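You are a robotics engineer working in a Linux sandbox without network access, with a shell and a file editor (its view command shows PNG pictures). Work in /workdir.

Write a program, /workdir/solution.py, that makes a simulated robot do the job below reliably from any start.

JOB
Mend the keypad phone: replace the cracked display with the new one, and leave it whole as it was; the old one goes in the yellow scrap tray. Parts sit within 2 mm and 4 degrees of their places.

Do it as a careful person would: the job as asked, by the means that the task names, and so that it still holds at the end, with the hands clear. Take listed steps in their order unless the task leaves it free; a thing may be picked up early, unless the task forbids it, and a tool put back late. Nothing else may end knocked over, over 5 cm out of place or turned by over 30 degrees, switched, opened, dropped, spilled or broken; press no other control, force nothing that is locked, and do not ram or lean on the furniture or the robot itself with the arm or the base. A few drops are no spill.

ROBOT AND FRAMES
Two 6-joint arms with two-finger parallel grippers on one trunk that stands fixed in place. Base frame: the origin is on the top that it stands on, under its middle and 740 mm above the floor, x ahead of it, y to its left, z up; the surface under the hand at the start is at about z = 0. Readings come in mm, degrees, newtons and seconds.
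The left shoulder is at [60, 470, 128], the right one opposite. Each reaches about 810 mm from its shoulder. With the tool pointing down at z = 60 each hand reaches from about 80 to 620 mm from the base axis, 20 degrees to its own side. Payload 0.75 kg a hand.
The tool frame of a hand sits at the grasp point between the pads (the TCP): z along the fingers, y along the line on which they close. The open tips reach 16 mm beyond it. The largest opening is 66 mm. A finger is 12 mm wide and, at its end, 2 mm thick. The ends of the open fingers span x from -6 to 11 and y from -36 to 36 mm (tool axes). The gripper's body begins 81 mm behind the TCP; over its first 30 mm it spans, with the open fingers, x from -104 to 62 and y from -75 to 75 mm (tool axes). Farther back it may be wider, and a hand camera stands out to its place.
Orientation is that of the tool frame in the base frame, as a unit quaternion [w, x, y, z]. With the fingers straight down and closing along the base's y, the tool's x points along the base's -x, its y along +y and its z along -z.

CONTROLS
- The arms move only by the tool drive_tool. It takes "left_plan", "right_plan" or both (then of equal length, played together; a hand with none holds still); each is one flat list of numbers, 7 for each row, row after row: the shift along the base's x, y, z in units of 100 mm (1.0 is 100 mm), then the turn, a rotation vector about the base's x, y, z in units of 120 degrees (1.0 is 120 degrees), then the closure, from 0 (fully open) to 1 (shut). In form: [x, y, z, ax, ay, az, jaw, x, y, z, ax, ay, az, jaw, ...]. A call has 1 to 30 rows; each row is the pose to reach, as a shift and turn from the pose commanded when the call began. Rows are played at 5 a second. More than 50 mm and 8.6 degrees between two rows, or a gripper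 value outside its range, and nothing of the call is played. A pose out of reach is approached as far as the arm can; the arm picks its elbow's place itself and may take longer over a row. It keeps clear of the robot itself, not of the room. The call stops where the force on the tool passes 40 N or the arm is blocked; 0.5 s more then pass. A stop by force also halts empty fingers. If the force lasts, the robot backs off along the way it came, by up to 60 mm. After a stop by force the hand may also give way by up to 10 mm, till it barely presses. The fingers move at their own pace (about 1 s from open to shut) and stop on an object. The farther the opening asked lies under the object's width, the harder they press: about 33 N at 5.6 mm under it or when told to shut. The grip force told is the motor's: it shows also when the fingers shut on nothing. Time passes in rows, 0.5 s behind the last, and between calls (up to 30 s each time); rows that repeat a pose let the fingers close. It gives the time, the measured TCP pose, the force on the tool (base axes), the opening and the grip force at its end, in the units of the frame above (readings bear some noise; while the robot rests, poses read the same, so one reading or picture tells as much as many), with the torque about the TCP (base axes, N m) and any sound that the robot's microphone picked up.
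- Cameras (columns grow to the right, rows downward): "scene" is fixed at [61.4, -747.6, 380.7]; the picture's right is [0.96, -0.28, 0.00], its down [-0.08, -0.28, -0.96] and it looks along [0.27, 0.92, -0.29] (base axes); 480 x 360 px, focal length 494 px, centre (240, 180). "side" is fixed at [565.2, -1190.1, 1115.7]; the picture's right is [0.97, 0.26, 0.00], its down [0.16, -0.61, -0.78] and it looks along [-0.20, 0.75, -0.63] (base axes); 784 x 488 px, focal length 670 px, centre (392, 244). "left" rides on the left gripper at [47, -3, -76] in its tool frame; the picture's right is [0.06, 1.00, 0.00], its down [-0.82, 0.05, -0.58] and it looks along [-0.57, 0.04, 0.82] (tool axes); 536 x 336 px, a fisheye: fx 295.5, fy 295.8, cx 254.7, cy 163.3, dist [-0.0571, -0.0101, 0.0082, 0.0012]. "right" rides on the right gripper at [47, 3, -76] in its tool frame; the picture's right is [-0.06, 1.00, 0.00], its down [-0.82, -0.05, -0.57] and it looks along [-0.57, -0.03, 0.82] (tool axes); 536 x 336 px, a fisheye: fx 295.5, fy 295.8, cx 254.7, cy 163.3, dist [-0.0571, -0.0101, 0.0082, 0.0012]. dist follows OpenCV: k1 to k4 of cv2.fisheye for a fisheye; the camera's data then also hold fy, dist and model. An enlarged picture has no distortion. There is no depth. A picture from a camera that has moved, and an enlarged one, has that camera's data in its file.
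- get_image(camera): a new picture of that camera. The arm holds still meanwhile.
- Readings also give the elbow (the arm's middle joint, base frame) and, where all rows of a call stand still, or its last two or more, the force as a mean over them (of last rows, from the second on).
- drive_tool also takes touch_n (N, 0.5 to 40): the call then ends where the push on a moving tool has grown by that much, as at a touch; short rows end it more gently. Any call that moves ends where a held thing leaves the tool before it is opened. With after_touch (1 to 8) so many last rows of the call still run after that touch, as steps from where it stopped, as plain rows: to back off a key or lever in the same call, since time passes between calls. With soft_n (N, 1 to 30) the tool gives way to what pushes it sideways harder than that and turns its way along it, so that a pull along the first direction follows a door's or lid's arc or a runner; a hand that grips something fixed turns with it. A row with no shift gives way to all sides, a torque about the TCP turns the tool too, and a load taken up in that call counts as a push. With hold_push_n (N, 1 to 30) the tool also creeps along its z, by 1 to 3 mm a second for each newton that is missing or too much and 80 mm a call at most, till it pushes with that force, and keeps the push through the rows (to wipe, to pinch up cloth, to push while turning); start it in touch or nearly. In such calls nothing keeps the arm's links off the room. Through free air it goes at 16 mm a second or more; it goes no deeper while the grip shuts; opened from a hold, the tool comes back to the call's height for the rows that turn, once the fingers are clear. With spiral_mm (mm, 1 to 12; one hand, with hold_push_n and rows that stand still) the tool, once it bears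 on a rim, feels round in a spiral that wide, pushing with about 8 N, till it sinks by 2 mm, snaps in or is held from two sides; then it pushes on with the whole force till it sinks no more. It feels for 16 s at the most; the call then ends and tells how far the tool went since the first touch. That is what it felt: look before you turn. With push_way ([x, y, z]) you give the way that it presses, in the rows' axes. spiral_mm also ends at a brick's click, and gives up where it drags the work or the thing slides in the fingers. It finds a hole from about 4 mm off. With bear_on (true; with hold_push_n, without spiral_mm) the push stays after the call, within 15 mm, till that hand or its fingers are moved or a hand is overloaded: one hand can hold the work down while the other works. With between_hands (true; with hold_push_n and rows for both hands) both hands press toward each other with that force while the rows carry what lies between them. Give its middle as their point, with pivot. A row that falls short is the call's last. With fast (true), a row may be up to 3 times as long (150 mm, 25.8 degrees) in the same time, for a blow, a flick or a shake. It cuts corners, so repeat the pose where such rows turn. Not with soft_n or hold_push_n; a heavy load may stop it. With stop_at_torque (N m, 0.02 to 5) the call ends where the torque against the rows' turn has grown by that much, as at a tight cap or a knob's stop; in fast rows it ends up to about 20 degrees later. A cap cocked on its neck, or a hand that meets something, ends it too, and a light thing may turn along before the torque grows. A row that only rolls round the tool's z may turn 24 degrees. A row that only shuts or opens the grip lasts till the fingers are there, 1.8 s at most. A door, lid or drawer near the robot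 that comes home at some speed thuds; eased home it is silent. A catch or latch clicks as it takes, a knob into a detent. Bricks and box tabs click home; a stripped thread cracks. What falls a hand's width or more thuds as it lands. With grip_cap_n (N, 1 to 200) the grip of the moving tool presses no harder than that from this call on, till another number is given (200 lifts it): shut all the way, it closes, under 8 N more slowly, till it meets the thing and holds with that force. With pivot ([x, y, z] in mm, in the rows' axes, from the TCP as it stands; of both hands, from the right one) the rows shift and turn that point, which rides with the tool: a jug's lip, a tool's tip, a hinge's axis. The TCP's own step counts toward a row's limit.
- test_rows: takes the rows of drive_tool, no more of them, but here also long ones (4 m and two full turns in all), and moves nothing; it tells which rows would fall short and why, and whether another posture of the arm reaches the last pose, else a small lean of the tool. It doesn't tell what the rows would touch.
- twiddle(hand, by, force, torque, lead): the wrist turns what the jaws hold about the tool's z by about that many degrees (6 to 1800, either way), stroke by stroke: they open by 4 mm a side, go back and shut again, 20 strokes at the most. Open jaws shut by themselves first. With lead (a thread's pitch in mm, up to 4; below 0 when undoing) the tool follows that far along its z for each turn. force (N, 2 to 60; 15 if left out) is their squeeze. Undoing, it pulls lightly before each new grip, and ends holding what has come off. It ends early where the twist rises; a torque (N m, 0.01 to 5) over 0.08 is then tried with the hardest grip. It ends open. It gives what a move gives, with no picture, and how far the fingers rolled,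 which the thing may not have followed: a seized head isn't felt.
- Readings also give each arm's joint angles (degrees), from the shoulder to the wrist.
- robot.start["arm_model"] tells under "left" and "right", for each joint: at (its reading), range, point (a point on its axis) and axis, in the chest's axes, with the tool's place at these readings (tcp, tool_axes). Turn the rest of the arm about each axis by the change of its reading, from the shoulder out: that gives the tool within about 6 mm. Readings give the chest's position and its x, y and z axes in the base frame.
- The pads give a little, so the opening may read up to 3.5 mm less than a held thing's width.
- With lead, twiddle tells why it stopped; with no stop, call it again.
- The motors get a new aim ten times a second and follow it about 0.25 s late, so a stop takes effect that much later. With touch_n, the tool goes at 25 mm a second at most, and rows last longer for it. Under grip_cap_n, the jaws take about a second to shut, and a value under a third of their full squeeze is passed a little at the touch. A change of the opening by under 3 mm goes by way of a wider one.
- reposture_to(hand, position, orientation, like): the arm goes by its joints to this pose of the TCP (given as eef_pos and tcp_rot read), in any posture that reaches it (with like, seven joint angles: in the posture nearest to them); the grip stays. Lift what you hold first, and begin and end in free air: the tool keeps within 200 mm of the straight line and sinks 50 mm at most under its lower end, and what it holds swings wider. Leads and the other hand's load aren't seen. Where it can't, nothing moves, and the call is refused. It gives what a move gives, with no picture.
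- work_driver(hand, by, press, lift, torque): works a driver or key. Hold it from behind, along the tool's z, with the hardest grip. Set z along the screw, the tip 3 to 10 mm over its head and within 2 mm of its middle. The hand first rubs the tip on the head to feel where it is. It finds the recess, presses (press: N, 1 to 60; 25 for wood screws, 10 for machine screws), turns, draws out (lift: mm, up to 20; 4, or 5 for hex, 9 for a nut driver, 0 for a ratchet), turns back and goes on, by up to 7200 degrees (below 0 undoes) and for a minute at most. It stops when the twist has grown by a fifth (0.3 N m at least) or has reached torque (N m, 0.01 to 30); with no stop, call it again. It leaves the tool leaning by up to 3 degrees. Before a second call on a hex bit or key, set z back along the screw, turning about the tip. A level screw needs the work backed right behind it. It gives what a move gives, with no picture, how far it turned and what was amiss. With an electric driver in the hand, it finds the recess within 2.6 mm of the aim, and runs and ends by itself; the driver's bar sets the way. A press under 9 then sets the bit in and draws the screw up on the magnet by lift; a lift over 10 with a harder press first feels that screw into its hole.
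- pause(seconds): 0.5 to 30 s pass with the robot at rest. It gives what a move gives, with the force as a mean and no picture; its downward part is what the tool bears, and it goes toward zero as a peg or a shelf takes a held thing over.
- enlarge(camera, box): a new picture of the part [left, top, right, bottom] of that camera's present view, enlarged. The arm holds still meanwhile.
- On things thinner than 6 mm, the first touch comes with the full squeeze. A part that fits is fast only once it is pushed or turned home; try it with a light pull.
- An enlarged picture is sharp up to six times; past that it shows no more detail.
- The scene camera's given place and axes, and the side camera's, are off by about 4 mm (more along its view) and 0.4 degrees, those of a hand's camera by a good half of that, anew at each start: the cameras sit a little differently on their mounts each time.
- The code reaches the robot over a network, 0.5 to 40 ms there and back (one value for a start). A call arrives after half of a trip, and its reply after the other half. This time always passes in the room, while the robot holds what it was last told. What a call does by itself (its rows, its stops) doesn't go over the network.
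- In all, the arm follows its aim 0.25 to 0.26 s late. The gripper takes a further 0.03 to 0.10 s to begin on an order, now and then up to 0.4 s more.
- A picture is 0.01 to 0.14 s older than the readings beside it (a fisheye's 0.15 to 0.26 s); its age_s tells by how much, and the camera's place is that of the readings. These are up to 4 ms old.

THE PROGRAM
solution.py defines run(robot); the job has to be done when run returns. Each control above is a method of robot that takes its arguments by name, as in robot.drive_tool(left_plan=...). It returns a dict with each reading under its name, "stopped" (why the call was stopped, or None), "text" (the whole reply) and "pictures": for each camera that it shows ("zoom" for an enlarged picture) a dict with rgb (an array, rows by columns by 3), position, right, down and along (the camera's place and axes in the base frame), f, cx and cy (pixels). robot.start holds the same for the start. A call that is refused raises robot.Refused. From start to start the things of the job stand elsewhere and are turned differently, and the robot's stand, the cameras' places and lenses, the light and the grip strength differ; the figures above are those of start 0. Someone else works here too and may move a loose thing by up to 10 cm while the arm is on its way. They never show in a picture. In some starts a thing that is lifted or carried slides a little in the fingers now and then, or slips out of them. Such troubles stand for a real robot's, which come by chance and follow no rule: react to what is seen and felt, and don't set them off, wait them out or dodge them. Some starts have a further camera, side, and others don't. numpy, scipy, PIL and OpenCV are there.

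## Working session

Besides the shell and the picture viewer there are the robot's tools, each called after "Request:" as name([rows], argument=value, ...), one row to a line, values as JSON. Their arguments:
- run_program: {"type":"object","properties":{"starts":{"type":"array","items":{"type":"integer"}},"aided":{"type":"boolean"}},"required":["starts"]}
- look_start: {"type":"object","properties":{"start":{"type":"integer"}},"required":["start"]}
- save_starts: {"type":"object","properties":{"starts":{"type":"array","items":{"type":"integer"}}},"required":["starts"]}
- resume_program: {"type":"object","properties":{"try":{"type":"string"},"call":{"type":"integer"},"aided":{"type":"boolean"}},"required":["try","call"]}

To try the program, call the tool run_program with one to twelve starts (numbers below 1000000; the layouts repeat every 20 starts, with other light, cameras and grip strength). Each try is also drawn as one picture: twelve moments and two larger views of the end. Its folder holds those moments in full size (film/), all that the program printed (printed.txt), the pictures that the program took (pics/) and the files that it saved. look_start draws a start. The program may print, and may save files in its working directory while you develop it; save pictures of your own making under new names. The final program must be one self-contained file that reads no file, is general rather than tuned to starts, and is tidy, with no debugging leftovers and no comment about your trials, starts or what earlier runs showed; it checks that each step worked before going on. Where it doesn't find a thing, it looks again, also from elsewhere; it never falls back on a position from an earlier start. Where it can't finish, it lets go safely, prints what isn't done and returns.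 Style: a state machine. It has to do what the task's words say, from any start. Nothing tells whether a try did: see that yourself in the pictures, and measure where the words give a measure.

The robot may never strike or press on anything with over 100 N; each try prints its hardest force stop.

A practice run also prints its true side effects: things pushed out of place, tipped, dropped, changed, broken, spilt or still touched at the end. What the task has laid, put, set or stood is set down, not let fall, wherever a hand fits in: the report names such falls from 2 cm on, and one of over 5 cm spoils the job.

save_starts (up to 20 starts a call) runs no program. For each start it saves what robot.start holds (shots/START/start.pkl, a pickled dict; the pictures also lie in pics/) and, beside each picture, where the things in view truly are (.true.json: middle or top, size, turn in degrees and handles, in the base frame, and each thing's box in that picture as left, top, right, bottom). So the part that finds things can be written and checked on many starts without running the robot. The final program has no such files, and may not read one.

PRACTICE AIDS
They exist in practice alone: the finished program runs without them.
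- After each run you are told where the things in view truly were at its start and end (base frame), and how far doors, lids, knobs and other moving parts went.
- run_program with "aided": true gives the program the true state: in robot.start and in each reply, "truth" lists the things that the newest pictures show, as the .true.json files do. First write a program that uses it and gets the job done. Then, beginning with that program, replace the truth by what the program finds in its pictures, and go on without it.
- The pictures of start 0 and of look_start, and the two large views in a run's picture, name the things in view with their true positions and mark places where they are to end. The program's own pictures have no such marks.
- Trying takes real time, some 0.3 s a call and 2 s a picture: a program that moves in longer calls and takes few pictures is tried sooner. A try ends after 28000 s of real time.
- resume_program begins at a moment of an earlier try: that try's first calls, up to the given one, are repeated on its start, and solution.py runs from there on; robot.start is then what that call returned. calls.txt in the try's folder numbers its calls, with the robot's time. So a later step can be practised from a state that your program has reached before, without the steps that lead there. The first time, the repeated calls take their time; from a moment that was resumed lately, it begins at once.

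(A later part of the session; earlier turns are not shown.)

```bash
cd /workdir && cat src/e_job.py
```

```text
# ---------------------------------------------------------------------------
# The job: a state machine that carries one part after another to its goal
# ---------------------------------------------------------------------------

ASIDE, SCRAP, HOME = "aside", "scrap", "home"
CATCHES = {STACK: 1, PACK: 1, FRAME: 1, COVER: 2}
CLEAR_HEIGHT, GRIP_FORCE, SETBACKS = 58.0, 30.0, 14
LOOKOUTS = [(300, 290, 190), (270, 160, 190), (360, 400, 170), (390, 250, 170), (190, 190, 170),
            (330, 80, 150), (190, 70, 150)]


class Job:
    """Each state is a method that returns the next state."""

    def __init__(self, robot):
        self.robot, self.arm = robot, Arm(robot, "left")
        self.bench = Bench(self.arm)
        self.places = self.bench.places
        self.to_fit, self.fitted = [NEW, STACK, COVER], []
        self.scrapped, self.tray_checked = False, False
        self.lost, self.loose_on_top = {}, []
        self.part, self.purpose, self.goal = None, None, None
        self.catches, self.setbacks, self.misfits = 2, 0, 0

    def run(self):
        state = self.make_room
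        while state:
            try:
                state = state()
            except Exception as trouble:
                print("Setback:", trouble)
                self.setbacks += 1
                state = self.recover if self.setbacks <= SETBACKS else self.give_up

    # Moves

    def move(self, *targets, **options):
        arm, part = self.arm, self.bench.held
        done = arm.go(*targets, **options)
        if part and not self.grips(part):
            self.lost[part], self.bench.held = arm.tool @ self.bench.in_hand, None
            del self.places[part]
            raise Trouble("the %s left the fingers" % part.name)
        if not done:
            raise Trouble("the arm was stopped: %s" % arm.stopped)

    def grips(self, part):
        return -3.6 < self.arm.opening - part.width < 1.0

    def rise(self, height):
        """Lifts the fingertips to this height: straight up, or inward too at the end of the arm's reach."""
        tool = self.arm.tool
        lift, inward = height - tip_of(tool)[2], np.array(LOOKOUTS[1][:2]) - tool[:2, 3]
        if lift > 3:
            tools = [pose((*(slant * lift * inward / size(inward)), lift)) @ tool for slant in (0, 0.25, 0.6)]
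            self.move(next((tool for tool in tools if self.arm.reaches(tool)), tools[-1]), pace=8, free=False)

    def cross(self, *targets, pace=25.0):
        """Goes through the targets, turning the wrist the way round that its stops allow."""
        swing = heading(targets[0]) - heading(self.arm.tool)
        if abs(swing) > 150:
            self.move(moved(self.arm.tool, np.array((0, 0, 0, 0, 0, swing / 2))), pace=pace)
        self.move(*targets, pace=pace)

    def travel(self, target, height=CLEAR_HEIGHT, pace=28.0):
        """Goes up, across with the fingertips no lower than this, and down to the target."""
        step = gap(self.arm.tool, target)
        if size(step[:2]) > 5 or abs(step[5]) > 10:
            self.rise(height)
            if tip_of(target)[2] < height - 3:
                self.cross(raised(target, height - tip_of(target)[2]), pace=pace)
        self.cross(target, pace=pace)

    def way_to(self, goal):
        """The places on the way of the held part, which crosses the jig's edge along its length.

        Should it slip there, it tips over its end, and its sides stay free for the fingers.
        """
        here, there = (self.bench.on_jig(place) for place in (self.places[self.part], goal))
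        sides = [0 if JIG.spans(point) else int(np.sign(point[0])) for point in (here, there)]
        if self.part in (OLD, NEW):
            stations = [flat(0, 105)] if sides.count(0) == 1 else []
        elif sides[0] != sides[1]:
            stations = [flat(side * LAYBY, 0, 0, 90) for side in dict.fromkeys((sides[0], 0, sides[1]))]
        else:
            stations = []
        return [self.places[JIG] @ station for station in stations] + [goal]

    def carry(self, goal):
        """Carries the held part, just clear of the phone, to above its goal."""
        bench, height = self.bench, 36.0 if self.part in (OLD, NEW) else 41.0
        lowest = self.part.corners(self.places[self.part])[:, 2].min()
        way = [level(self.places[self.part])] + self.way_to(goal)
        tools = [flat(*place[:2, 3], height, yaw_of(place)) @ inverse(bench.in_hand) for place in way]
        if tilt_of(self.places[self.part]) > 5:
            self.move(raised(self.arm.tool, max(18 - lowest, 1)), pace=5, free=False)
        self.move(tools[0], pace=8, free=False)
        self.cross(*tools[1:], pace=22)

    def touch_down(self, target, depths=(2, 5, 8, 11)):
        """Aims ever deeper under the target until the hand no longer follows."""
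        reached = -np.inf
        for depth in depths:
            self.move(target @ flat(z=depth), pace=3, free=False)
            before, reached = reached, offset(target, self.arm.tool)[2]
            if reached < before + 0.8 and reached < depth - 2:
                break

    def release(self):
        self.arm.ease(3.0 if self.purpose == HOME else 0.0)
        part, self.bench.held = self.bench.held, None
        self.places[part] = self.arm.tool @ self.bench.in_hand
        self.arm.set_jaw(part.width + 2 * part.room)
        self.move(raised(self.arm.tool, 25), pace=5, free=False)

    def put_down(self):
        """Lowers what is between the fingers onto whatever is under it, and lets go."""
        arm, part = self.arm, self.bench.held
        if part:
            self.lost[part], self.bench.held = arm.tool @ self.bench.in_hand, None
            del self.places[part]
        self.touch_down(arm.tool, range(4, int(tip_of(arm.tool)[2]) + 12, 4))
        arm.ease(0.0)
        arm.set_jaw(arm.opening + 8)

    # Finding things

    def view(self, shape):
        """Goes where the hand's camera has the thing in full view, and takes a picture."""
        place = level(self.places[shape])
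        if shape is TRAY:
            place = flat(*place[:3, 3])
        height = max(shape.high[2] + 32, CLEAR_HEIGHT - place[2, 3])
        tools = [place @ facing(place) @ hand(0, y, height + up)
                 for y, up in ((shape.high[1] - 18, 0), (shape.high[1] - 35, 30), (0, 45))]
        self.travel(next((tool for tool in tools if self.arm.reaches(tool)), tools[0]))
        return self.bench.look()

    def seek_near(self, shape, last):
        """Looks round the place where a thing last was; it may have fallen there and lie aslant."""
        spin = level(last) @ facing(last)
        for along, back, yaw in ((0, 45, 0), (0, 35, -90), (-60, 45, 0), (60, 45, 0), (0, 35, 90)):
            centre = flat(*apply(spin, (0, along, 0))[:2], 0, yaw_of(spin))
            tool = centre @ flat(yaw=yaw) @ hand(0, back, 100)
            if self.arm.reaches(tool) and -100 < heading(tool) < 150:
                self.travel(tool)
                planes = [raised(centre, z) for z in (1, 14, 27)]
                planes += [raised(centre, z) @ pose(axes=turn((pitch, 0, 0)))
                           for z in (0, 14, 28) for pitch in (-22, 22, -45, 45)]
                if self.bench.spot(self.bench.look(WIDE_VIEW), shape, planes[:1 if shape is TRAY else None], 60):
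                    return True
        return False

    def seek(self, shape):
        """Looks for a thing: first round where it last was, then from one lookout after another."""
        last = self.places.pop(shape, self.lost.get(shape))
        if last is not None:
            self.lost[shape] = last
        self.arm.set_jaw(OPENING)
        found = last is not None and self.seek_near(shape, last)
        for x, y, z in LOOKOUTS:
            if not found:
                self.travel(hand(x, y, z), 100, 35)
                planes = [flat(x, y - 90, floor) for floor in ((0,) if shape in (JIG, TRAY) else (2, 18))]
                found = self.bench.spot(self.bench.look(WIDE_VIEW), shape, planes, 0.6 * z + 55)
        if not found:
            raise Trouble("the %s was not found" % shape.name)
        self.lost.pop(shape, None)

    def measure(self, shape):
        """Measures a thing from close by; tells whether it lies, whole, about where it was expected."""
        for _ in range(3):
            before, picture = self.places[shape], self.view(shape)
            if not self.bench.confirm(picture, shape):
                return False
            if misfit(shape, self.places[shape], before)[0] < 8:
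                break
        return not shape.pieces or self.bench.is_whole(picture, shape)

    def locate(self, shape):
        """Measures a thing, seeking it if it is not where it was; tells whether it is still in one piece."""
        if shape in self.places and self.measure(shape):
            return True
        if not shape.pieces:
            self.seek(shape)
            if not self.measure(shape):
                self.lost[shape] = self.places.pop(shape)
                raise Trouble("the %s could not be measured" % shape.name)
            return True
        last = self.lost[shape] = self.places.pop(shape, self.lost.get(shape))
        self.lost[BATTERY] = last @ inverse(shape.seat) @ BATTERY.seat
        try:
            self.locate(BATTERY)
        finally:
            self.lost.pop(BATTERY, None)
        del self.lost[shape]
        self.places[shape] = self.places.pop(BATTERY) @ inverse(BATTERY.seat) @ shape.seat
        whole = self.measure(shape)
        while not whole:
            shape = self.split(shape)
            if not shape.pieces or self.measure(shape):
                break
        return whole

    def split(self, shape):
        """From now on the pieces of a pile are handled singly; the upper one is to be lifted off first."""
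        upper, lower = shape.pieces
        index = self.to_fit.index(shape)
        self.to_fit[index:index + 1] = [lower, upper]
        self.lost[lower] = self.places.pop(shape)
        self.places[upper] = self.lost[lower] @ inverse(shape.seat) @ upper.seat
        self.loose_on_top = [upper]
        return upper

    # Judging

    def is_fast(self, part):
        """Whether the part's catch, if it has one, was heard to take: the frame's first, then the cover's."""
        while self.arm.sounds:
            self.catches = np.clip(self.catches + {"snap": 1, "pop": -1}.get(self.arm.sounds.pop(0), 0), 0, 2)
        return self.catches >= CATCHES.get(part, 0)

    def has_arrived(self):
        place = self.places[self.part]
        if self.purpose == SCRAP:
            middle = apply(inverse(self.places[TRAY]), place[:3, 3])
            return bool(TRAY.spans(middle, -12)) and middle[2] < 16
        beside, above = misfit(self.part, place, self.goal)
        return self.purpose == HOME and beside < 1.3 and above < 1.3

    def topmost(self, thing):
        """The part that has to be lifted first to lay this thing free, or else the thing itself."""
        for _ in self.to_fit:
            thing = next((part for part in reversed(self.to_fit) if part is not thing and part in self.places
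                          and thing in self.places and self.bench.lies_on(part, thing)), thing)
        return thing

    def choose_grip(self, part, spin):
        """The part's pose as the hand faces it, and the y, lowest z and highest z for the fingertips there.

        Where the two heights are the same, the fingertips rest on what lies under the part.
        """
        place = (level(self.places[part]) if tilt_of(self.places[part]) < 3 else self.places[part]) @ spin
        (ys, lowest, highest), half, offers = part.grip, part.width / 2, []
        for y in np.array(ys) * spin[1, 1]:
            swept = self.bench.floor(part, place, y, half - 0.5, half + part.room)
            offers.append((max(swept, highest - 1.0, 0.5), len(offers), y, swept))
        _, _, y, swept = min(offers)
        floor = self.bench.floor(part, place, y, half + part.room - 0.5, half + part.room)
        if floor > max(min(lowest, 0) - 1.0, swept - 0.6) and floor > lowest - 1.5:
            return place, y, floor, floor
        return place, y, min(max(lowest, swept + 0.3), highest - 1.0), highest

    # States

    def make_room(self):
        other = Arm(self.robot, "right")
        other.go(pose((320, -330, 250), other.read[:3, :3]), pace=35)
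        return self.find_jig

    def find_jig(self):
        arm, places = self.arm, self.places
        places.clear()
        arm.sightings.clear()
        arm.set_jaw(OPENING)
        for lookout in LOOKOUTS:
            self.travel(hand(*lookout), 100, 35)
            if arm.find_mount():
                break
        self.seek(JIG)
        places[COVER] = self.bench.seat_of(COVER)
        self.travel(places[JIG] @ hand(0, 62, 90))
        if not self.bench.confirm(arm.photo(), JIG):
            raise Trouble("the jig could not be measured")
        seen = inverse(arm.camera) @ places[JIG]
        places[JIG] = on_table(places[JIG])
        arm.correct(places[JIG] @ inverse(seen) @ inverse(arm.mount), 1.0)
        places.update({part: self.bench.seat_of(part) for part in (OLD, STACK, COVER)})
        for yaw, back, height in ((0, 30, 60), (90, 70, 80)):
            self.travel(places[JIG] @ flat(yaw=yaw) @ hand(0, back, height))
            if not self.bench.sight_jig(arm.photo()):
                raise Trouble("the jig could not be measured")
        return self.plan

    def plan(self):
        """Chooses the next part and its purpose: what lies in the way is laid aside first."""
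        while any(not self.is_fast(part) for part in self.fitted):
            self.to_fit.insert(0, self.fitted.pop())
        if not self.to_fit and self.scrapped:
            if self.tray_checked:
                return self.withdraw
            self.scrapped, self.tray_checked = False, True
        missing = [part for part in (*reversed(self.to_fit), OLD) if part in self.lost]
        if missing and not self.loose_on_top:
            self.locate(missing[0])
            return self.plan
        wanted = self.to_fit[0] if self.scrapped else OLD
        in_the_way = self.loose_on_top + [part for part in reversed(self.to_fit) if part is not wanted
                                          and part in self.places and self.bench.lies_on(part, JIG)]
        self.part = self.topmost(in_the_way[0] if in_the_way else wanted)
        self.purpose = ASIDE if self.part is not wanted or in_the_way else HOME if self.scrapped else SCRAP
        return self.find_goal

    def find_goal(self):
        bench = self.bench
        self.arm.set_jaw(OPENING)
        if self.purpose == ASIDE:
            side = -1
            for _ in range(2):
                self.travel(self.places[JIG] @ hand(45 * side, 135, 190))
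                bench.map_table(bench.look((30, 0, 480, 336)))
                self.goal = bench.free_place(self.part)
                if bench.on_jig(self.goal)[0] * side > 0:
                    break
                side = -side
        elif self.purpose == SCRAP:
            self.locate(TRAY)
            self.goal = flat(*self.places[TRAY][:2, 3], 4, yaw_of(self.places[JIG]))
        else:
            self.goal = bench.seat_of(self.part)
        return self.find_part

    def find_part(self):
        if not self.locate(self.part):
            return self.plan
        return self.finish if self.has_arrived() else self.pick

    def reach_for(self, part, spin):
        """Lines the open fingers up over the part, then lowers them beside it; tells where they got to."""
        arm, bench = self.arm, self.bench
        place, y, _, highest = self.choose_grip(part, spin)
        hover = max(part.boxes[0, 1, 2], highest + 5) + 6
        self.travel(place @ hand(0, y, hover))
        trim = 0.0
        for attempt in range(10):
            if not bench.confirm(bench.look(), part):
                raise Trouble("the %s is no longer where it was" % part.name)
            place, y, lowest, highest = self.choose_grip(part, spin)
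            target, leeway = place @ hand(0, y, (lowest + highest) / 2), 0.1 * attempt
            if np.all(np.abs(tip_of(inverse(place) @ arm.tool)[:2] - (0, y)) < (2.0 + leeway, 4.0)):
                if lowest == highest:
                    self.touch_down(target)
                    leeway += 1.2
                else:
                    self.move(raised(target, trim), pace=4, free=False)
                    trim = np.clip(trim - 0.6 * gap(target, arm.tool)[2], -2, 2)
                x, y, z = tip_of(inverse(place) @ arm.tool)
                if abs(x) < 1.6 + leeway and lowest - leeway < z < highest + leeway:
                    return hand(0, y, z)
                self.move(arm.tool @ flat(z=z - hover), pace=4, free=False)
            else:
                self.move(place @ hand(0, y, hover), pace=4)
        raise Trouble("the fingers did not get down beside the " + part.name)

    def pick(self):
        arm, bench, part = self.arm, self.bench, self.part
        spin = facing(self.places[part])
        arm.set_jaw(part.width + 2 * part.room)
        grip = self.reach_for(part, spin)
        arm.set_jaw(0, grip_cap_n=GRIP_FORCE)
        if not self.grips(part):
            raise Trouble("the fingers did not close on the " + part.name)
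        bench.held, bench.in_hand = part, inverse(grip) @ spin
        self.move(raised(arm.tool, 20 if part is COVER else 14), pace=3, free=False)
        picture = bench.look()
        if part in CATCHES and self.is_fast(part):
            self.catches = CATCHES[part] - 1
        if part.pieces and not bench.is_whole(picture, part, 3.0):
            self.put_down()
            raise Trouble("the %s came apart" % part.name)
        if self.purpose == HOME and spin is HALF_TURN:
            self.purpose, self.goal = ASIDE, bench.free_place(part)
        return self.fit_in if self.purpose == HOME else self.lay

    def lay(self):
        if self.purpose == SCRAP and heading(self.goal @ inverse(self.bench.in_hand)) > 150:
            self.goal = self.goal @ HALF_TURN
        self.carry(self.goal)
        picture = self.bench.look()
        if self.purpose == SCRAP and not self.bench.is_over_tray(picture):
            raise Trouble("the tray is no longer where it was")
        target = self.goal @ inverse(self.bench.in_hand)
        self.move(raised(target, 12), pace=8)
        self.touch_down(target)
        self.release()
        self.loose_on_top = [part for part in self.loose_on_top if part is not self.part]
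        return self.check

    def line_up(self):
        """Brings the held part to stand just over its seat; tells whether it does."""
        bench, part, trim = self.bench, self.part, np.zeros(6)
        for attempt in range(6):
            self.move(moved(raised(self.goal, part.rim + 6.5) @ inverse(bench.in_hand), trim), pace=4)
            bench.look()
            if misfit(part, self.places[part], self.goal)[0] < 1.2 + 0.15 * attempt:
                return True
            trim = np.clip(-0.3 * gap(self.goal, self.places[part]) * (1, 1, 0, 0, 0, 1), -0.6, 0.6)
        return False

    def sink(self):
        """Sets the held part on its guides and slides it lightly toward the seat; tells whether it sank in."""
        bench, part = self.bench, self.part
        seated, trim = self.goal @ inverse(bench.in_hand), np.array((0, 0, part.rim - 3.0, 0, 0, 0))
        for _ in range(5):
            self.move(moved(seated, trim), pace=2, free=False)
            bench.look()
            if part is COVER and not self.is_fast(FRAME):
                raise Trouble("the catch of the battery frame came undone")
            beside, above = misfit(part, self.places[part], self.goal)
            if beside < 0.8 and above < max(part.rim - 2, 2) or max(beside, above) < 1.0:
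                return True
            if part in CATCHES and self.is_fast(part):
                return True
            miss = gap(self.goal, self.places[part])
            if beside > 2.5 or miss[2] > part.rim + 1.5:
                break
            trim = np.clip(trim - 0.7 * miss * (1, 1, 0, 0, 0, 1), -2.5, 2.5)
            trim[2] = miss[2] - 3.5
        self.move(raised(self.arm.tool, 10), pace=4, free=False)
        return False

    def fit_in(self):
        self.carry(self.goal)
        for _ in range(6):
            if self.line_up() and self.sink():
                return self.push
        self.misfits += 1
        raise Trouble("the %s did not go into its seat" % self.part.name)

    def push(self):
        """Pushes straight down, harder and harder, until the catch takes, and lets go."""
        seated = raised(self.arm.tool, -gap(self.goal, self.places[self.part])[2])
        for depth in (4, 8, 12):
            if not self.is_fast(self.part):
                self.move(raised(seated, -depth), pace=3, free=False)
        self.release()
        return self.check

    def press(self):
        """Presses the seated part home with shut fingers; a cover that then lies flush is fast."""
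        part = self.part
        top = self.goal @ hand(0, -12 * (part is STACK), 1.3 if part is FRAME else part.high[2])
        self.arm.set_jaw(0, grip_cap_n=10)
        self.travel(raised(top, 10))
        for depth in (5, 10, 16, 22):
            if not self.is_fast(part):
                self.move(raised(top, -depth), pace=3, free=False)
        self.move(raised(top, 25), pace=5, free=False)
        if part is COVER and self.is_fast(FRAME) and not self.is_fast(COVER):
            self.arm.set_jaw(OPENING)
            self.catches += self.measure(COVER) and gap(self.goal, self.places[COVER])[2] < 0.5
        if self.is_fast(part):
            return self.check
        self.misfits, self.loose_on_top = self.misfits + 1, [part]
        raise Trouble("the catch of the %s did not take" % part.name)

    def check(self):
        self.arm.set_jaw(OPENING)
        if not self.locate(self.part):
            return self.plan
        if self.has_arrived():
            return self.finish
        if self.purpose == ASIDE:
            return self.doubt if self.misfits > 1 else self.plan
        self.misfits += self.purpose == HOME
        raise Trouble("the %s does not lie in its place" % self.part.name)

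    def finish(self):
        if not self.is_fast(self.part):
            return self.press
        if self.purpose == SCRAP:
            self.scrapped = True
        else:
            self.fitted.append(self.to_fit.pop(0))
        self.misfits = 0
        return self.plan

    def doubt(self):
        """A part would not go in: a pile is taken apart, and the part under it is looked at again."""
        self.misfits = 0
        if self.part.pieces:
            self.split(self.part)
        if self.fitted:
            self.to_fit.insert(0, self.fitted.pop())
        return self.plan

    def recover(self):
        """Lays aside what the hand still holds, or else gets the fingers clear; then plans afresh."""
        arm = self.arm
        if self.bench.held and self.purpose != ASIDE:
            self.purpose, self.goal = ASIDE, self.bench.free_place(self.part)
            self.move(raised(arm.tool, 8), pace=4, free=False)
            self.bench.look()
            return self.lay
        if arm.jaw == 1 and arm.opening > 3:
            self.put_down()
        self.rise(CLEAR_HEIGHT)
        return self.plan if self.part else self.find_jig

    def give_up(self):
        if not self.scrapped:
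            print("Not done: the cracked display is not known to be in the scrap tray.")
        for part in self.to_fit:
            print("Not done: the %s is not fitted." % part.name)
        try:
            if self.arm.jaw == 1 and self.arm.opening > 3:
                self.put_down()
            self.withdraw()
        except Exception as trouble:
            print("The hand could not be withdrawn:", trouble)

    def withdraw(self):
        self.rise(140)


def run(robot):
    Job(robot).run()
```

```bash
cd /workdir && cat src/a_geom.py src/bb_shapes.py
```

```text
import re

import cv2
import numpy as np
from scipy.ndimage import gaussian_filter1d
from scipy.spatial.transform import Rotation


# ---------------------------------------------------------------------------
# Poses: 4 x 4 matrices, millimetres and degrees
# ---------------------------------------------------------------------------

def turn(vector):
    return Rotation.from_rotvec(np.array(vector, float), degrees=True).as_matrix()


def pose(place=(0, 0, 0), axes=None):
    matrix = np.eye(4)
    matrix[:3, 3] = place
    if axes is not None:
        matrix[:3, :3] = axes
    return matrix


def flat(x=0.0, y=0.0, z=0.0, yaw=0.0):
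    return pose((x, y, z), turn((0, 0, yaw)))


def inverse(matrix):
    return pose(-matrix[:3, :3].T @ matrix[:3, 3], matrix[:3, :3].T)


def apply(matrix, points):
    return np.asarray(points, float) @ matrix[:3, :3].T + matrix[:3, 3]


def nudge(matrix, step):
    """The pose moved by a shift and a turn in its own axes."""
    return matrix @ pose(step[:3], turn(step[3:]))


def offset(start, end):
    """The shift and turn, in the axes of start, that lead to end."""
    change = inverse(start) @ end
    return np.r_[change[:3, 3], Rotation.from_matrix(change[:3, :3]).as_rotvec(degrees=True)]


def gap(start, end):
    """The shift and turn, in the outer axes, that lead from start to end."""
    spin = Rotation.from_matrix(end[:3, :3] @ start[:3, :3].T).as_rotvec(degrees=True)
    return np.r_[end[:3, 3] - start[:3, 3], spin]


def moved(matrix, step):
    """The pose moved by a shift and a turn in the outer axes."""
    return pose(matrix[:3, 3] + step[:3], turn(step[3:]) @ matrix[:3, :3])


def raised(matrix, height):
    return pose((0, 0, height)) @ matrix


def yaw_of(matrix):
    return np.degrees(np.arctan2(matrix[1, 0] - matrix[0, 1], matrix[0, 0] + matrix[1, 1]))


def tilt_of(matrix):
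    return np.degrees(np.arccos(np.clip(matrix[2, 2], -1, 1)))


def wrap(angle, period=360.0):
    return (angle + period / 2) % period - period / 2


def size(vector):
    return float(np.linalg.norm(vector))


# ---------------------------------------------------------------------------
# The things of the job. Each frame lies in the middle of the thing's underside,
# with y toward the phone's camera end.
# ---------------------------------------------------------------------------

ANY, LIGHT, DARK = (0, 0, 0), (1, 0, 0), (0, 0, -1)
RED, GREEN, WARM, COOL, GOLD = (1, -1, 0), (0, 1, -1), (1, 0, -1), (-1, 0, 1), (1, 0, -0.3)


class Shape:
    """A thing's edges and the boxes that it fills, its base first.

    mark is the colour step that tells the thing from its like. A part also has a seat on the jig, with
    guides of height rim, and a grip: the ys for the fingertips, best first, and their lowest and highest z.
    room is the gap between it and an open finger. Parts that are carried as one have pieces: upper, lower.
    """

    def __init__(self, name, edges, boxes, mark=None, seat=None, rim=0.0, grip=None, pieces=()):
        self.name, self.edges, self.boxes, self.mark = name, edges, np.array(boxes, float), mark
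        self.seat, self.rim, self.grip, self.pieces = seat, rim, grip, pieces
        self.low, self.high = self.boxes[:, 0].min(0), self.boxes[:, 1].max(0)
        self.width = self.high[0] - self.low[0]
        self.room = 7.0 if self.high[1] > 40 else 4.5
        self.layers = [edges]

    def corners(self, matrix):
        return apply(matrix, [(x, y, z) for x in (self.low[0], self.high[0])
                              for y in (self.low[1], self.high[1]) for z in (self.low[2], self.high[2])])

    def hides(self, eye, points, margin):
        return np.any([behind(eye, points, low - margin, high + margin) for low, high in self.boxes], 0)

    def fills(self, points):
        return np.any([np.all((points > low) & (points < high), -1) for low, high in self.boxes], 0)

    def spans(self, points, margin=0.0):
        """Which points lie over or under the thing."""
        return np.all((points[..., :2] > self.low[:2] - margin) & (points[..., :2] < self.high[:2] + margin), -1)


def fourfold(xs, ys, zs):
    """A box and its mirror images across the x and y axes."""
    return [np.sort([(x * xs[0], y * ys[0], zs[0]), (x * xs[1], y * ys[1], zs[1])], axis=0)
            for x in (1, -1) for y in (1, -1)]


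def box(half_width, ys, zs):
    return (-half_width, ys[0], zs[0]), (half_width, ys[1], zs[1])


def make_jig():
    plate = rectangle((-42, 42), (-81.8, 81.8), 6.3, DARK, 7, 2.5, foot=0.3, bevel=1.0)
    arrow = np.array([(10.2, 78.9, 6.3), (-10.2, 78.9, 6.3), (0, 64.7, 6.3)])
    edges = plate.where(plate.outward[:, 1] < 0.5)
    for start, end in zip(arrow, np.roll(arrow, -1, 0)):
        way = (end - start) / size(end - start)
        edges += line(start + 1.5 * way, end - 1.5 * way, np.cross(way, (0, 0, 1)), WARM)
    for x in (1, -1):
        for y in (1, -1):
            edges += (line((28.35 * x, 50 * y, 24), (28.35 * x, 59.5 * y, 24), (x, 0, 0), LIGHT, 1.3)
                      + line((18 * x, 60.3 * y, 24), (27.5 * x, 60.3 * y, 24), (0, y, 0), LIGHT, 1.3)
                      + line((26.3 * x, 49.05 * y, 24), (27.7 * x, 49.05 * y, 24), (0, -y, 0), LIGHT, 0.6))
    return Shape("jig", edges, [box(24, (-56, 56), (20, 22)), box(28.4, (49, 60.3), (6, 20)),
                                box(28.4, (-60.3, -49), (6, 20))], WARM)


def make_display(name, dot):
    tab = rectangle((-11, 11), (-22, -14.05), 4, WARM, spacing=1.2)
    edges = (rectangle((-17.5, 17.5), (-22, 22), 4, ANY, 1.5) + tab.where(tab.outward[:, 1] > -0.5)
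             + arc((-9, 14, 4), 5, dot, spacing=1.0))
    return Shape(name, edges, [box(17.5, (-22, 22), (0, 4))], dot, flat(0, 26, 22), 1.7,
                 ((0, 6, -6, 12, -12), 0.2, 1.9))


def make_board():
    edges = (rectangle((-20.4, 20.4), (-49.9, 49.9), 1.2, GREEN, 1.9, foot=0)
             + rectangle((-11.7, 11.7), (20.05, 41.75), 5.9, LIGHT)
             + arc((0, 30.9, 6.2), 3.95, (-1, 0, 0), spacing=1.3))
    return Shape("circuit board", edges, [box(20.5, (-50, 50), (0, 1.2)), box(11.7, (20, 42), (0, 6))],
                 None, flat(0, 0, 26), 3.0, ((-12, -6, -18, 0, -24, 6, -30), -2.8, 0.2))


def make_frame():
    edges = (rectangle((-20.4, 20.4), (-32, 32), 1.3, ANY, 1.9, foot=0)
             + rectangle((-7, 7), (27.1, 31.7), 4.4, GOLD, spacing=1.0))
    return Shape("battery frame", edges,
                 [box(20.5, (-32, 32), (0, 1.3)), box(20, (9.5, 27), (0, 4.2)), box(20, (-31, -13), (0, 4.2))],
                 GOLD, flat(0, -17.6, 27.2), 1.8, ((14, 20, -18, -24), 0.5, 2.9))


def make_battery():
    band = rectangle((-17, 17), (19.85, 25.8), 5, COOL, 1.0, 1.3)
    edges = (rectangle((-17, 17), (-25.8, 19.85), 5, LIGHT, 1.5)
             + band.where((band.outward[:, 1] > -0.5) & (np.abs(band.points[:, 0]) > 7)))
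    return Shape("battery", edges, [box(17, (-26, 26), (0, 5))], COOL, flat(0, -19.6, 28.6), 2.8,
                 ((0, 4, -4, 10, -10, 16, -16), 0.5, 3.2))


def make_cover():
    edges = (rectangle((-24.05, 24.05), (-56.05, 56.05), 13.9, RED, 7.5, 2, foot=0.5, bevel=0.75)
             + arc((0, 30.9, 13.9), 6.05, (-1, 1, 0), spacing=1.3))
    return Shape("battery cover", edges, [box(24, (-56, 56), (0, 14))], (-1, 1, 0), flat(0, 0, 22), 6.5,
                 ((0, 8, -8, 16, -16), 2.5, 8.0))


def pile(name, upper, lower, uncovered):
    """Two parts that are carried as one; uncovered tells which edges of the lower one stay in view."""
    on_top = inverse(lower.seat) @ upper.seat
    shape = Shape(name, lower.edges.where(uncovered) + upper.edges.placed(on_top),
                  [*lower.boxes, *apply(on_top, upper.boxes)], None, lower.seat, lower.rim, lower.grip,
                  (upper, lower))
    shape.layers = [lower.edges.where(uncovered)] + [edges.placed(on_top) for edges in upper.layers]
    return shape


JIG, COVER, BOARD, FRAME, BATTERY = make_jig(), make_cover(), make_board(), make_frame(), make_battery()
OLD, NEW = make_display("cracked display", RED), make_display("new display", (-1, 1, 0))
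PACK = pile("frame with battery", BATTERY, FRAME, FRAME.edges.step.any(1))
STACK = pile("board with frame and battery", PACK, BOARD, BOARD.edges.points[:, 1] > 16)
TRAY = Shape("scrap tray", rectangle((-50, 50), (-65, 65), 24, WARM, 8, 3, foot=0, bevel=1.0),
             [box(50, (-65, 65), (0, 4))] + fourfold((46, 50), (0, 65), (0, 24))
             + fourfold((0, 50), (61, 65), (0, 24)))
FITTINGS = Shape("plate, keypad and guides", None,
                 [box(42, (-82, 82), (0, 6.3)), box(17.5, (-48, -2), (22, 26))]
                 + fourfold((18, 28.4), (49, 60.3), (20, 24)) + fourfold((16, 23), (44, 52), (22, 29)))
```

```bash
cd /workdir && cat src/b_vision.py
```

```text
# ---------------------------------------------------------------------------
# Pictures, and the fitting of edge models to them
# ---------------------------------------------------------------------------

class Picture:
    """A picture with its lens, and the pixels that something nearer covers."""

    def __init__(self, data):
        self.rgb = np.asarray(data["rgb"], np.float32)
        self.focal = np.array([data["f"], data.get("fy", data["f"])], float)
        self.centre = np.array([data["cx"], data["cy"]], float) - 0.5
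        self.bend = np.array(data["dist"], float) if data.get("model") == "fisheye" else None
        axes = np.array([data["right"], data["down"], data["along"]], float).T
        self.camera = pose(data["position"], Rotation.from_matrix(axes).as_matrix())
        self.covered = np.zeros(self.rgb.shape[:2], np.uint8)
        self.gradients = {}

    def project(self, points):
        """The pixels of points given in the camera's frame."""
        if self.bend is None:
            return points[..., :2] / np.maximum(points[..., 2:], 1.0) * self.focal + self.centre
        radius = np.maximum(np.linalg.norm(points[..., :2], axis=-1, keepdims=True), 1e-9)
        angle = np.minimum(np.arctan2(radius, points[..., 2:]), 1.4)
        angle = angle * np.polyval(np.r_[self.bend[::-1], 1.0], angle ** 2)
        return points[..., :2] / radius * angle * self.focal + self.centre

    def shows(self, pixels):
        rows, columns = self.covered.shape
        u, v = pixels[..., 0], pixels[..., 1]
        inside = (u > 3) & (u < columns - 4) & (v > 3) & (v < rows - 4)
        free = self.covered[np.clip(v, 0, rows - 1).astype(int), np.clip(u, 0, columns - 1).astype(int)] == 0
        return inside & free

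    def cover(self, bodies, grow):
        """Marks convex bodies, each a set of points in the camera's frame, as covering."""
        for body in bodies:
            hull = cv2.convexHull(np.clip(self.project(body), -2e4, 2e4).astype(np.int32))
            cv2.fillConvexPoly(self.covered, hull, 1)
        self.covered = cv2.dilate(self.covered, np.ones((2 * grow + 1,) * 2, np.uint8))

    def gradient(self, blur):
        if blur not in self.gradients:
            self.gradients[blur] = gradient(self.rgb, blur)
        return self.gradients[blur]

    def sample(self, pixels):
        pixels = pixels.astype(np.float32)
        return cv2.remap(self.rgb, pixels[..., 0], pixels[..., 1], cv2.INTER_LINEAR,
                         borderMode=cv2.BORDER_REPLICATE)


def gradient(image, blur):
    smooth = cv2.GaussianBlur(image, (0, 0), blur)
    return [cv2.Sobel(smooth, cv2.CV_32F, *order, scale=blur / 8) for order in ((1, 0), (0, 1))]


class Edges:
    """Points on a thing's edges, with the colour step expected from outside to inside (zero: any).

    A point of a standing wall has a foot; seen from outside, the wall's outline is at that foot.
    """

    FIELDS = ("points", "along", "outward", "foot", "bevel", "step")

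    def __init__(self, points, along, outward, step, foot=None, bevel=0.0):
        self.points = np.array(points, float)
        count = len(self.points)
        self.along = np.broadcast_to(np.array(along, float), (count, 3))
        self.outward = np.broadcast_to(np.array(outward, float), (count, 3))
        self.foot = np.broadcast_to(self.points[:, 2] if foot is None else foot, count)
        self.bevel = np.broadcast_to(bevel, count)
        self.step = np.broadcast_to(np.array(step, float), (count, 3))

    def __add__(self, other):
        return Edges(**{key: np.concatenate([getattr(self, key), getattr(other, key)])
                        for key in self.FIELDS})

    def where(self, keep):
        return Edges(**{key: getattr(self, key)[keep] for key in self.FIELDS})

    def thinned(self, count):
        return self.where(slice(None, None, max(1, len(self.points) // count)))

    def placed(self, matrix):
        axes = matrix[:3, :3].T
        return Edges(apply(matrix, self.points), self.along @ axes, self.outward @ axes,
                     self.step, self.foot + matrix[2, 3], self.bevel)

    def seen_from(self, eye):
        points = self.points - self.outward * self.bevel[:, None]
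        facing = ((eye - self.points) * self.outward).sum(1) > 0
        points[:, 2] = np.where(facing, self.foot + self.bevel, points[:, 2] - self.bevel)
        return points


def line(start, end, outward, step, spacing=1.5, **wall):
    start, end = np.array(start, float), np.array(end, float)
    count = max(2, int(size(end - start) / spacing) + 1)
    return Edges(np.linspace(start, end, count), (end - start) / size(end - start), outward, step, **wall)


def arc(centre, radius, step, angles=(0, 360), spacing=1.5, **wall):
    count = max(2, int(np.radians(angles[1] - angles[0]) * radius / spacing))
    angle = np.radians(angles[0] + (np.arange(count) + 0.5) / count * (angles[1] - angles[0]))
    outward = np.c_[np.cos(angle), np.sin(angle), 0 * angle]
    return Edges(centre + radius * outward, np.cross((0, 0, 1), outward), outward, step, **wall)


def rectangle(xs, ys, z, step, corner=0.0, spacing=1.5, **wall):
    (x0, x1), (y0, y1), trim = xs, ys, max(corner, 0.8)
    edges = (line((x0, y0 + trim, z), (x0, y1 - trim, z), (-1, 0, 0), step, spacing, **wall)
             + line((x1, y0 + trim, z), (x1, y1 - trim, z), (1, 0, 0), step, spacing, **wall)
             + line((x0 + trim, y0, z), (x1 - trim, y0, z), (0, -1, 0), step, spacing, **wall)
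             + line((x0 + trim, y1, z), (x1 - trim, y1, z), (0, 1, 0), step, spacing, **wall))
    if corner > 2:
        centres = [(x1 - corner, y1 - corner), (x0 + corner, y1 - corner),
                   (x0 + corner, y0 + corner), (x1 - corner, y0 + corner)]
        for k, centre in enumerate(centres):
            edges += arc((*centre, z), corner, step, (90 * k, 90 * k + 90), spacing, **wall)
    return edges


def behind(eye, points, low, high):
    """Which points the box hides from the eye; all in the box's frame."""
    way = points - eye
    way[np.abs(way) < 1e-9] = 1e-9
    near, far = (low - eye) / way, (high - eye) / way
    enter, leave = np.minimum(near, far).max(1), np.maximum(near, far).min(1)
    return (enter < leave) & (enter < 1) & (leave > 0)


def trace(picture, edges, seen):
    """Where the edges of a thing at the pose seen (in the camera's frame) fall in the picture."""
    points = edges.seen_from(inverse(seen)[:3, 3])
    local = apply(seen, points)
    pixels = picture.project(local)
    along = picture.project(apply(seen, points + 0.1 * edges.along)) - pixels
    normals = np.c_[along[:, 1], -along[:, 0]] / np.maximum(np.linalg.norm(along, axis=1), 1e-9)[:, None]
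    outward = picture.project(apply(seen, points + 0.1 * edges.outward)) - pixels
    normals *= np.where((outward * normals).sum(1) < 0, -1, 1)[:, None]
    pixels = pixels + normals * (edges.bevel * picture.focal[0] / np.maximum(local[:, 2], 1.0))[:, None]
    return points, pixels, normals


def find_steps(picture, pixels, normals, steps, reach):
    """For each pixel: how far along its normal the colour step lies, and how steep it is."""
    run = np.arange(-reach - 1, reach + 1.01, 0.5)
    middle = pixels[:, None] + run[None, :, None] * normals[:, None]
    aside = normals[:, None, ::-1] * (-1.5, 1.5)
    colours = sum(picture.sample(middle + k * aside) for k in (-1, 0, 1)) / 3
    change = -2 * gaussian_filter1d(colours, 2, axis=1, order=1, mode="nearest")
    slope = np.where(steps.any(1)[:, None], (change * steps[:, None]).sum(2), np.linalg.norm(change, axis=2))
    peaks = (slope[:, 1:-1] >= slope[:, :-2]) & (slope[:, 1:-1] > slope[:, 2:])
    worth = np.sqrt(np.maximum(slope[:, 1:-1], 0)) * peaks * np.exp(-0.7 * (run[1:-1] / reach) ** 2)
    row, best = np.arange(len(pixels)), worth.argmax(1) + 1
    before, peak, after = slope[row, best - 1], slope[row, best], slope[row, best + 1]
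    fraction = np.clip(0.5 * (before - after) / np.minimum(before - 2 * peak + after, -1e-6), -1, 1)
    return run[best] + 0.5 * fraction, peak * peaks[row, best - 1]


class Fit:
    """A thing's pose in the camera's frame, with the points of its edges that were in view and found."""

    def __init__(self, seen, visible, hits):
        self.seen, self.visible, self.hits = seen, visible, hits
        self.found = int(hits.sum())
        self.share = self.found / max(int(visible.sum()), 1)
        self.marks = 0


def fit(picture, edges, seen, prior, sigma, reaches=(8, 5, 3, 2)):
    """Refines the pose seen; sigma is the trust in the prior pose, along and about the thing's axes."""
    faint, noise = 1.5, 0.7
    trust = np.diag(1.0 / np.array(sigma, float) ** 2)
    for reach in reaches:
        points, pixels, normals = trace(picture, edges, seen)
        visible = picture.shows(pixels)
        distance, steepness = find_steps(picture, pixels, normals, edges.step, reach)
        usable = visible & (steepness > faint)
        slopes = np.array([((picture.project(apply(nudge(seen, 0.01 * unit), points))
                             - picture.project(apply(seen, points))) * normals).sum(1) * 100
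                           for unit in np.eye(6)]).T
        drift, change = offset(prior, seen), np.zeros(6)
        for width in (reach, reach / 2, reach / 3, reach / 4, reach / 4):
            rest = distance - slopes @ change
            weight = usable * np.minimum(steepness / (4 * faint), 1) / (1 + (rest / width) ** 2) ** 2 / noise ** 2
            knowledge = slopes.T @ (weight[:, None] * slopes) + trust
            change = np.linalg.solve(knowledge, slopes.T @ (weight * distance) - trust @ drift)
        seen = nudge(seen, change)
    return Fit(seen, visible, usable & (np.abs(distance - slopes @ change) < 0.8))


def agreement(across, down, normals, steps):
    """From -1 to 1: how well colour gradients agree with edges of these outward normals and steps."""
    inward = -(across * normals[..., :1] + down * normals[..., 1:2])
    signed = (inward * steps).sum(-1) / (np.hypot((across * steps).sum(-1), (down * steps).sum(-1)) + 4.0)
    loose = np.linalg.norm(inward, axis=-1) / (np.sqrt((across ** 2 + down ** 2).sum(-1)) + 4.0)
    return np.where(steps.any(-1), signed * np.abs(signed), 1.2 * loose ** 4 - 0.2)


def scan(picture, edges, starts, blur):
    """How well the edges match the picture at each of the poses, which lie near one another."""
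    across, down = picture.gradient(blur)
    points, _, normals = trace(picture, edges, starts[len(starts) // 2])
    pixels = picture.project(points @ starts[:, :3, :3].transpose(0, 2, 1) + starts[:, None, :3, 3])
    u = np.clip(pixels[..., 0] + 0.5, 0, across.shape[1] - 1).astype(int)
    v = np.clip(pixels[..., 1] + 0.5, 0, across.shape[0] - 1).astype(int)
    return (agreement(across[v, u], down[v, u], normals, edges.step) * picture.shows(pixels)).sum(1)


def grid(seen, **spans):
    """The poses on a grid round seen; spans give (half width, step) along x, y, z or about rx, ry, rz."""
    runs = [np.arange(-round(spans[key][0] / spans[key][1]), round(spans[key][0] / spans[key][1]) + 1)
            * spans[key][1] if key in spans else [0.0] for key in ("x", "y", "z", "rx", "ry", "rz")]
    steps = np.stack(np.meshgrid(*runs, indexing="ij"), -1).reshape(-1, 6)
    changes = np.tile(np.eye(4), (len(steps), 1, 1))
    changes[:, :3, :3], changes[:, :3, 3] = turn(steps[:, 3:]), steps[:, :3]
    return seen @ changes


def search(picture, edges, seen, sigma, blur=2.5, **spans):
    """Scans a grid of poses round seen and refines the best of them."""
    starts = grid(seen, **spans)
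    best = starts[scan(picture, edges.thinned(110), starts, blur).argmax()]
    return fit(picture, edges, best, best, sigma, (2 * blur, 1.5 * blur, 3, 2))


def plan_view(picture, seen, radius, cell):
    """The plane z = 0 of the frame seen, as from straight above (rows along y), and where it is in view."""
    run = np.arange(-radius, radius + cell / 2, cell)
    points = np.stack([*np.meshgrid(run, run), np.zeros((len(run),) * 2)], -1)
    local = apply(seen, points)
    pixels = picture.project(local)
    return points, picture.sample(pixels), picture.shows(pixels) & (local[..., 2] > 20)


def hunt(picture, edges, seen, radius, count):
    """The likeliest poses, with their scores, of a thing that lies at any yaw on the plane of the frame seen."""
    cell, edges = 1.5, edges.thinned(70)
    top, margin = np.median(edges.points[:, 2]), int(np.abs(edges.points).max() * 1.5 / cell) + 8
    points, view, shown = plan_view(picture, seen @ flat(z=top), radius + margin * cell, cell)
    across, down = gradient(view, 1.0)
    eye, span, responses = inverse(seen)[:3, 3], len(view) - 2 * margin, {}
    best, best_yaw = np.full((span, span), -np.inf, np.float32), np.zeros((span, span))
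    for yaw in range(0, 360, 4):
        turned = edges.placed(flat(yaw=yaw))
        spots = turned.seen_from(eye)
        spots = eye + (spots - eye) * ((eye[2] - top) / (eye[2] - spots[:, 2:]))
        cells = np.clip(np.round(spots[:, :2] / cell), -margin, margin).astype(int) + margin
        sectors = np.round(np.degrees(np.arctan2(turned.outward[:, 1], turned.outward[:, 0])) / 20) % 18
        score = np.zeros((span, span), np.float32)
        for (u, v), sector, step in zip(cells, sectors, turned.step):
            key = (sector, *step)
            if key not in responses:
                response = agreement(across, down, turn((0, 0, 20 * sector))[:2, 0], step) * shown
                responses[key] = cv2.dilate(response.astype(np.float32), np.ones((3, 3), np.uint8))
            score += responses[key][v:v + span, u:u + span]
        best_yaw[score > best] = yaw
        best = np.maximum(best, score)
    guesses = []
    for _ in range(count):
        v, u = np.unravel_index(best.argmax(), best.shape)
        guesses.append((best[v, u], seen @ flat(*points[v + margin, u + margin, :2], 0, best_yaw[v, u])))
        cv2.circle(best, (int(u), int(v)), 5, -1e9, -1)
    return guesses
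```

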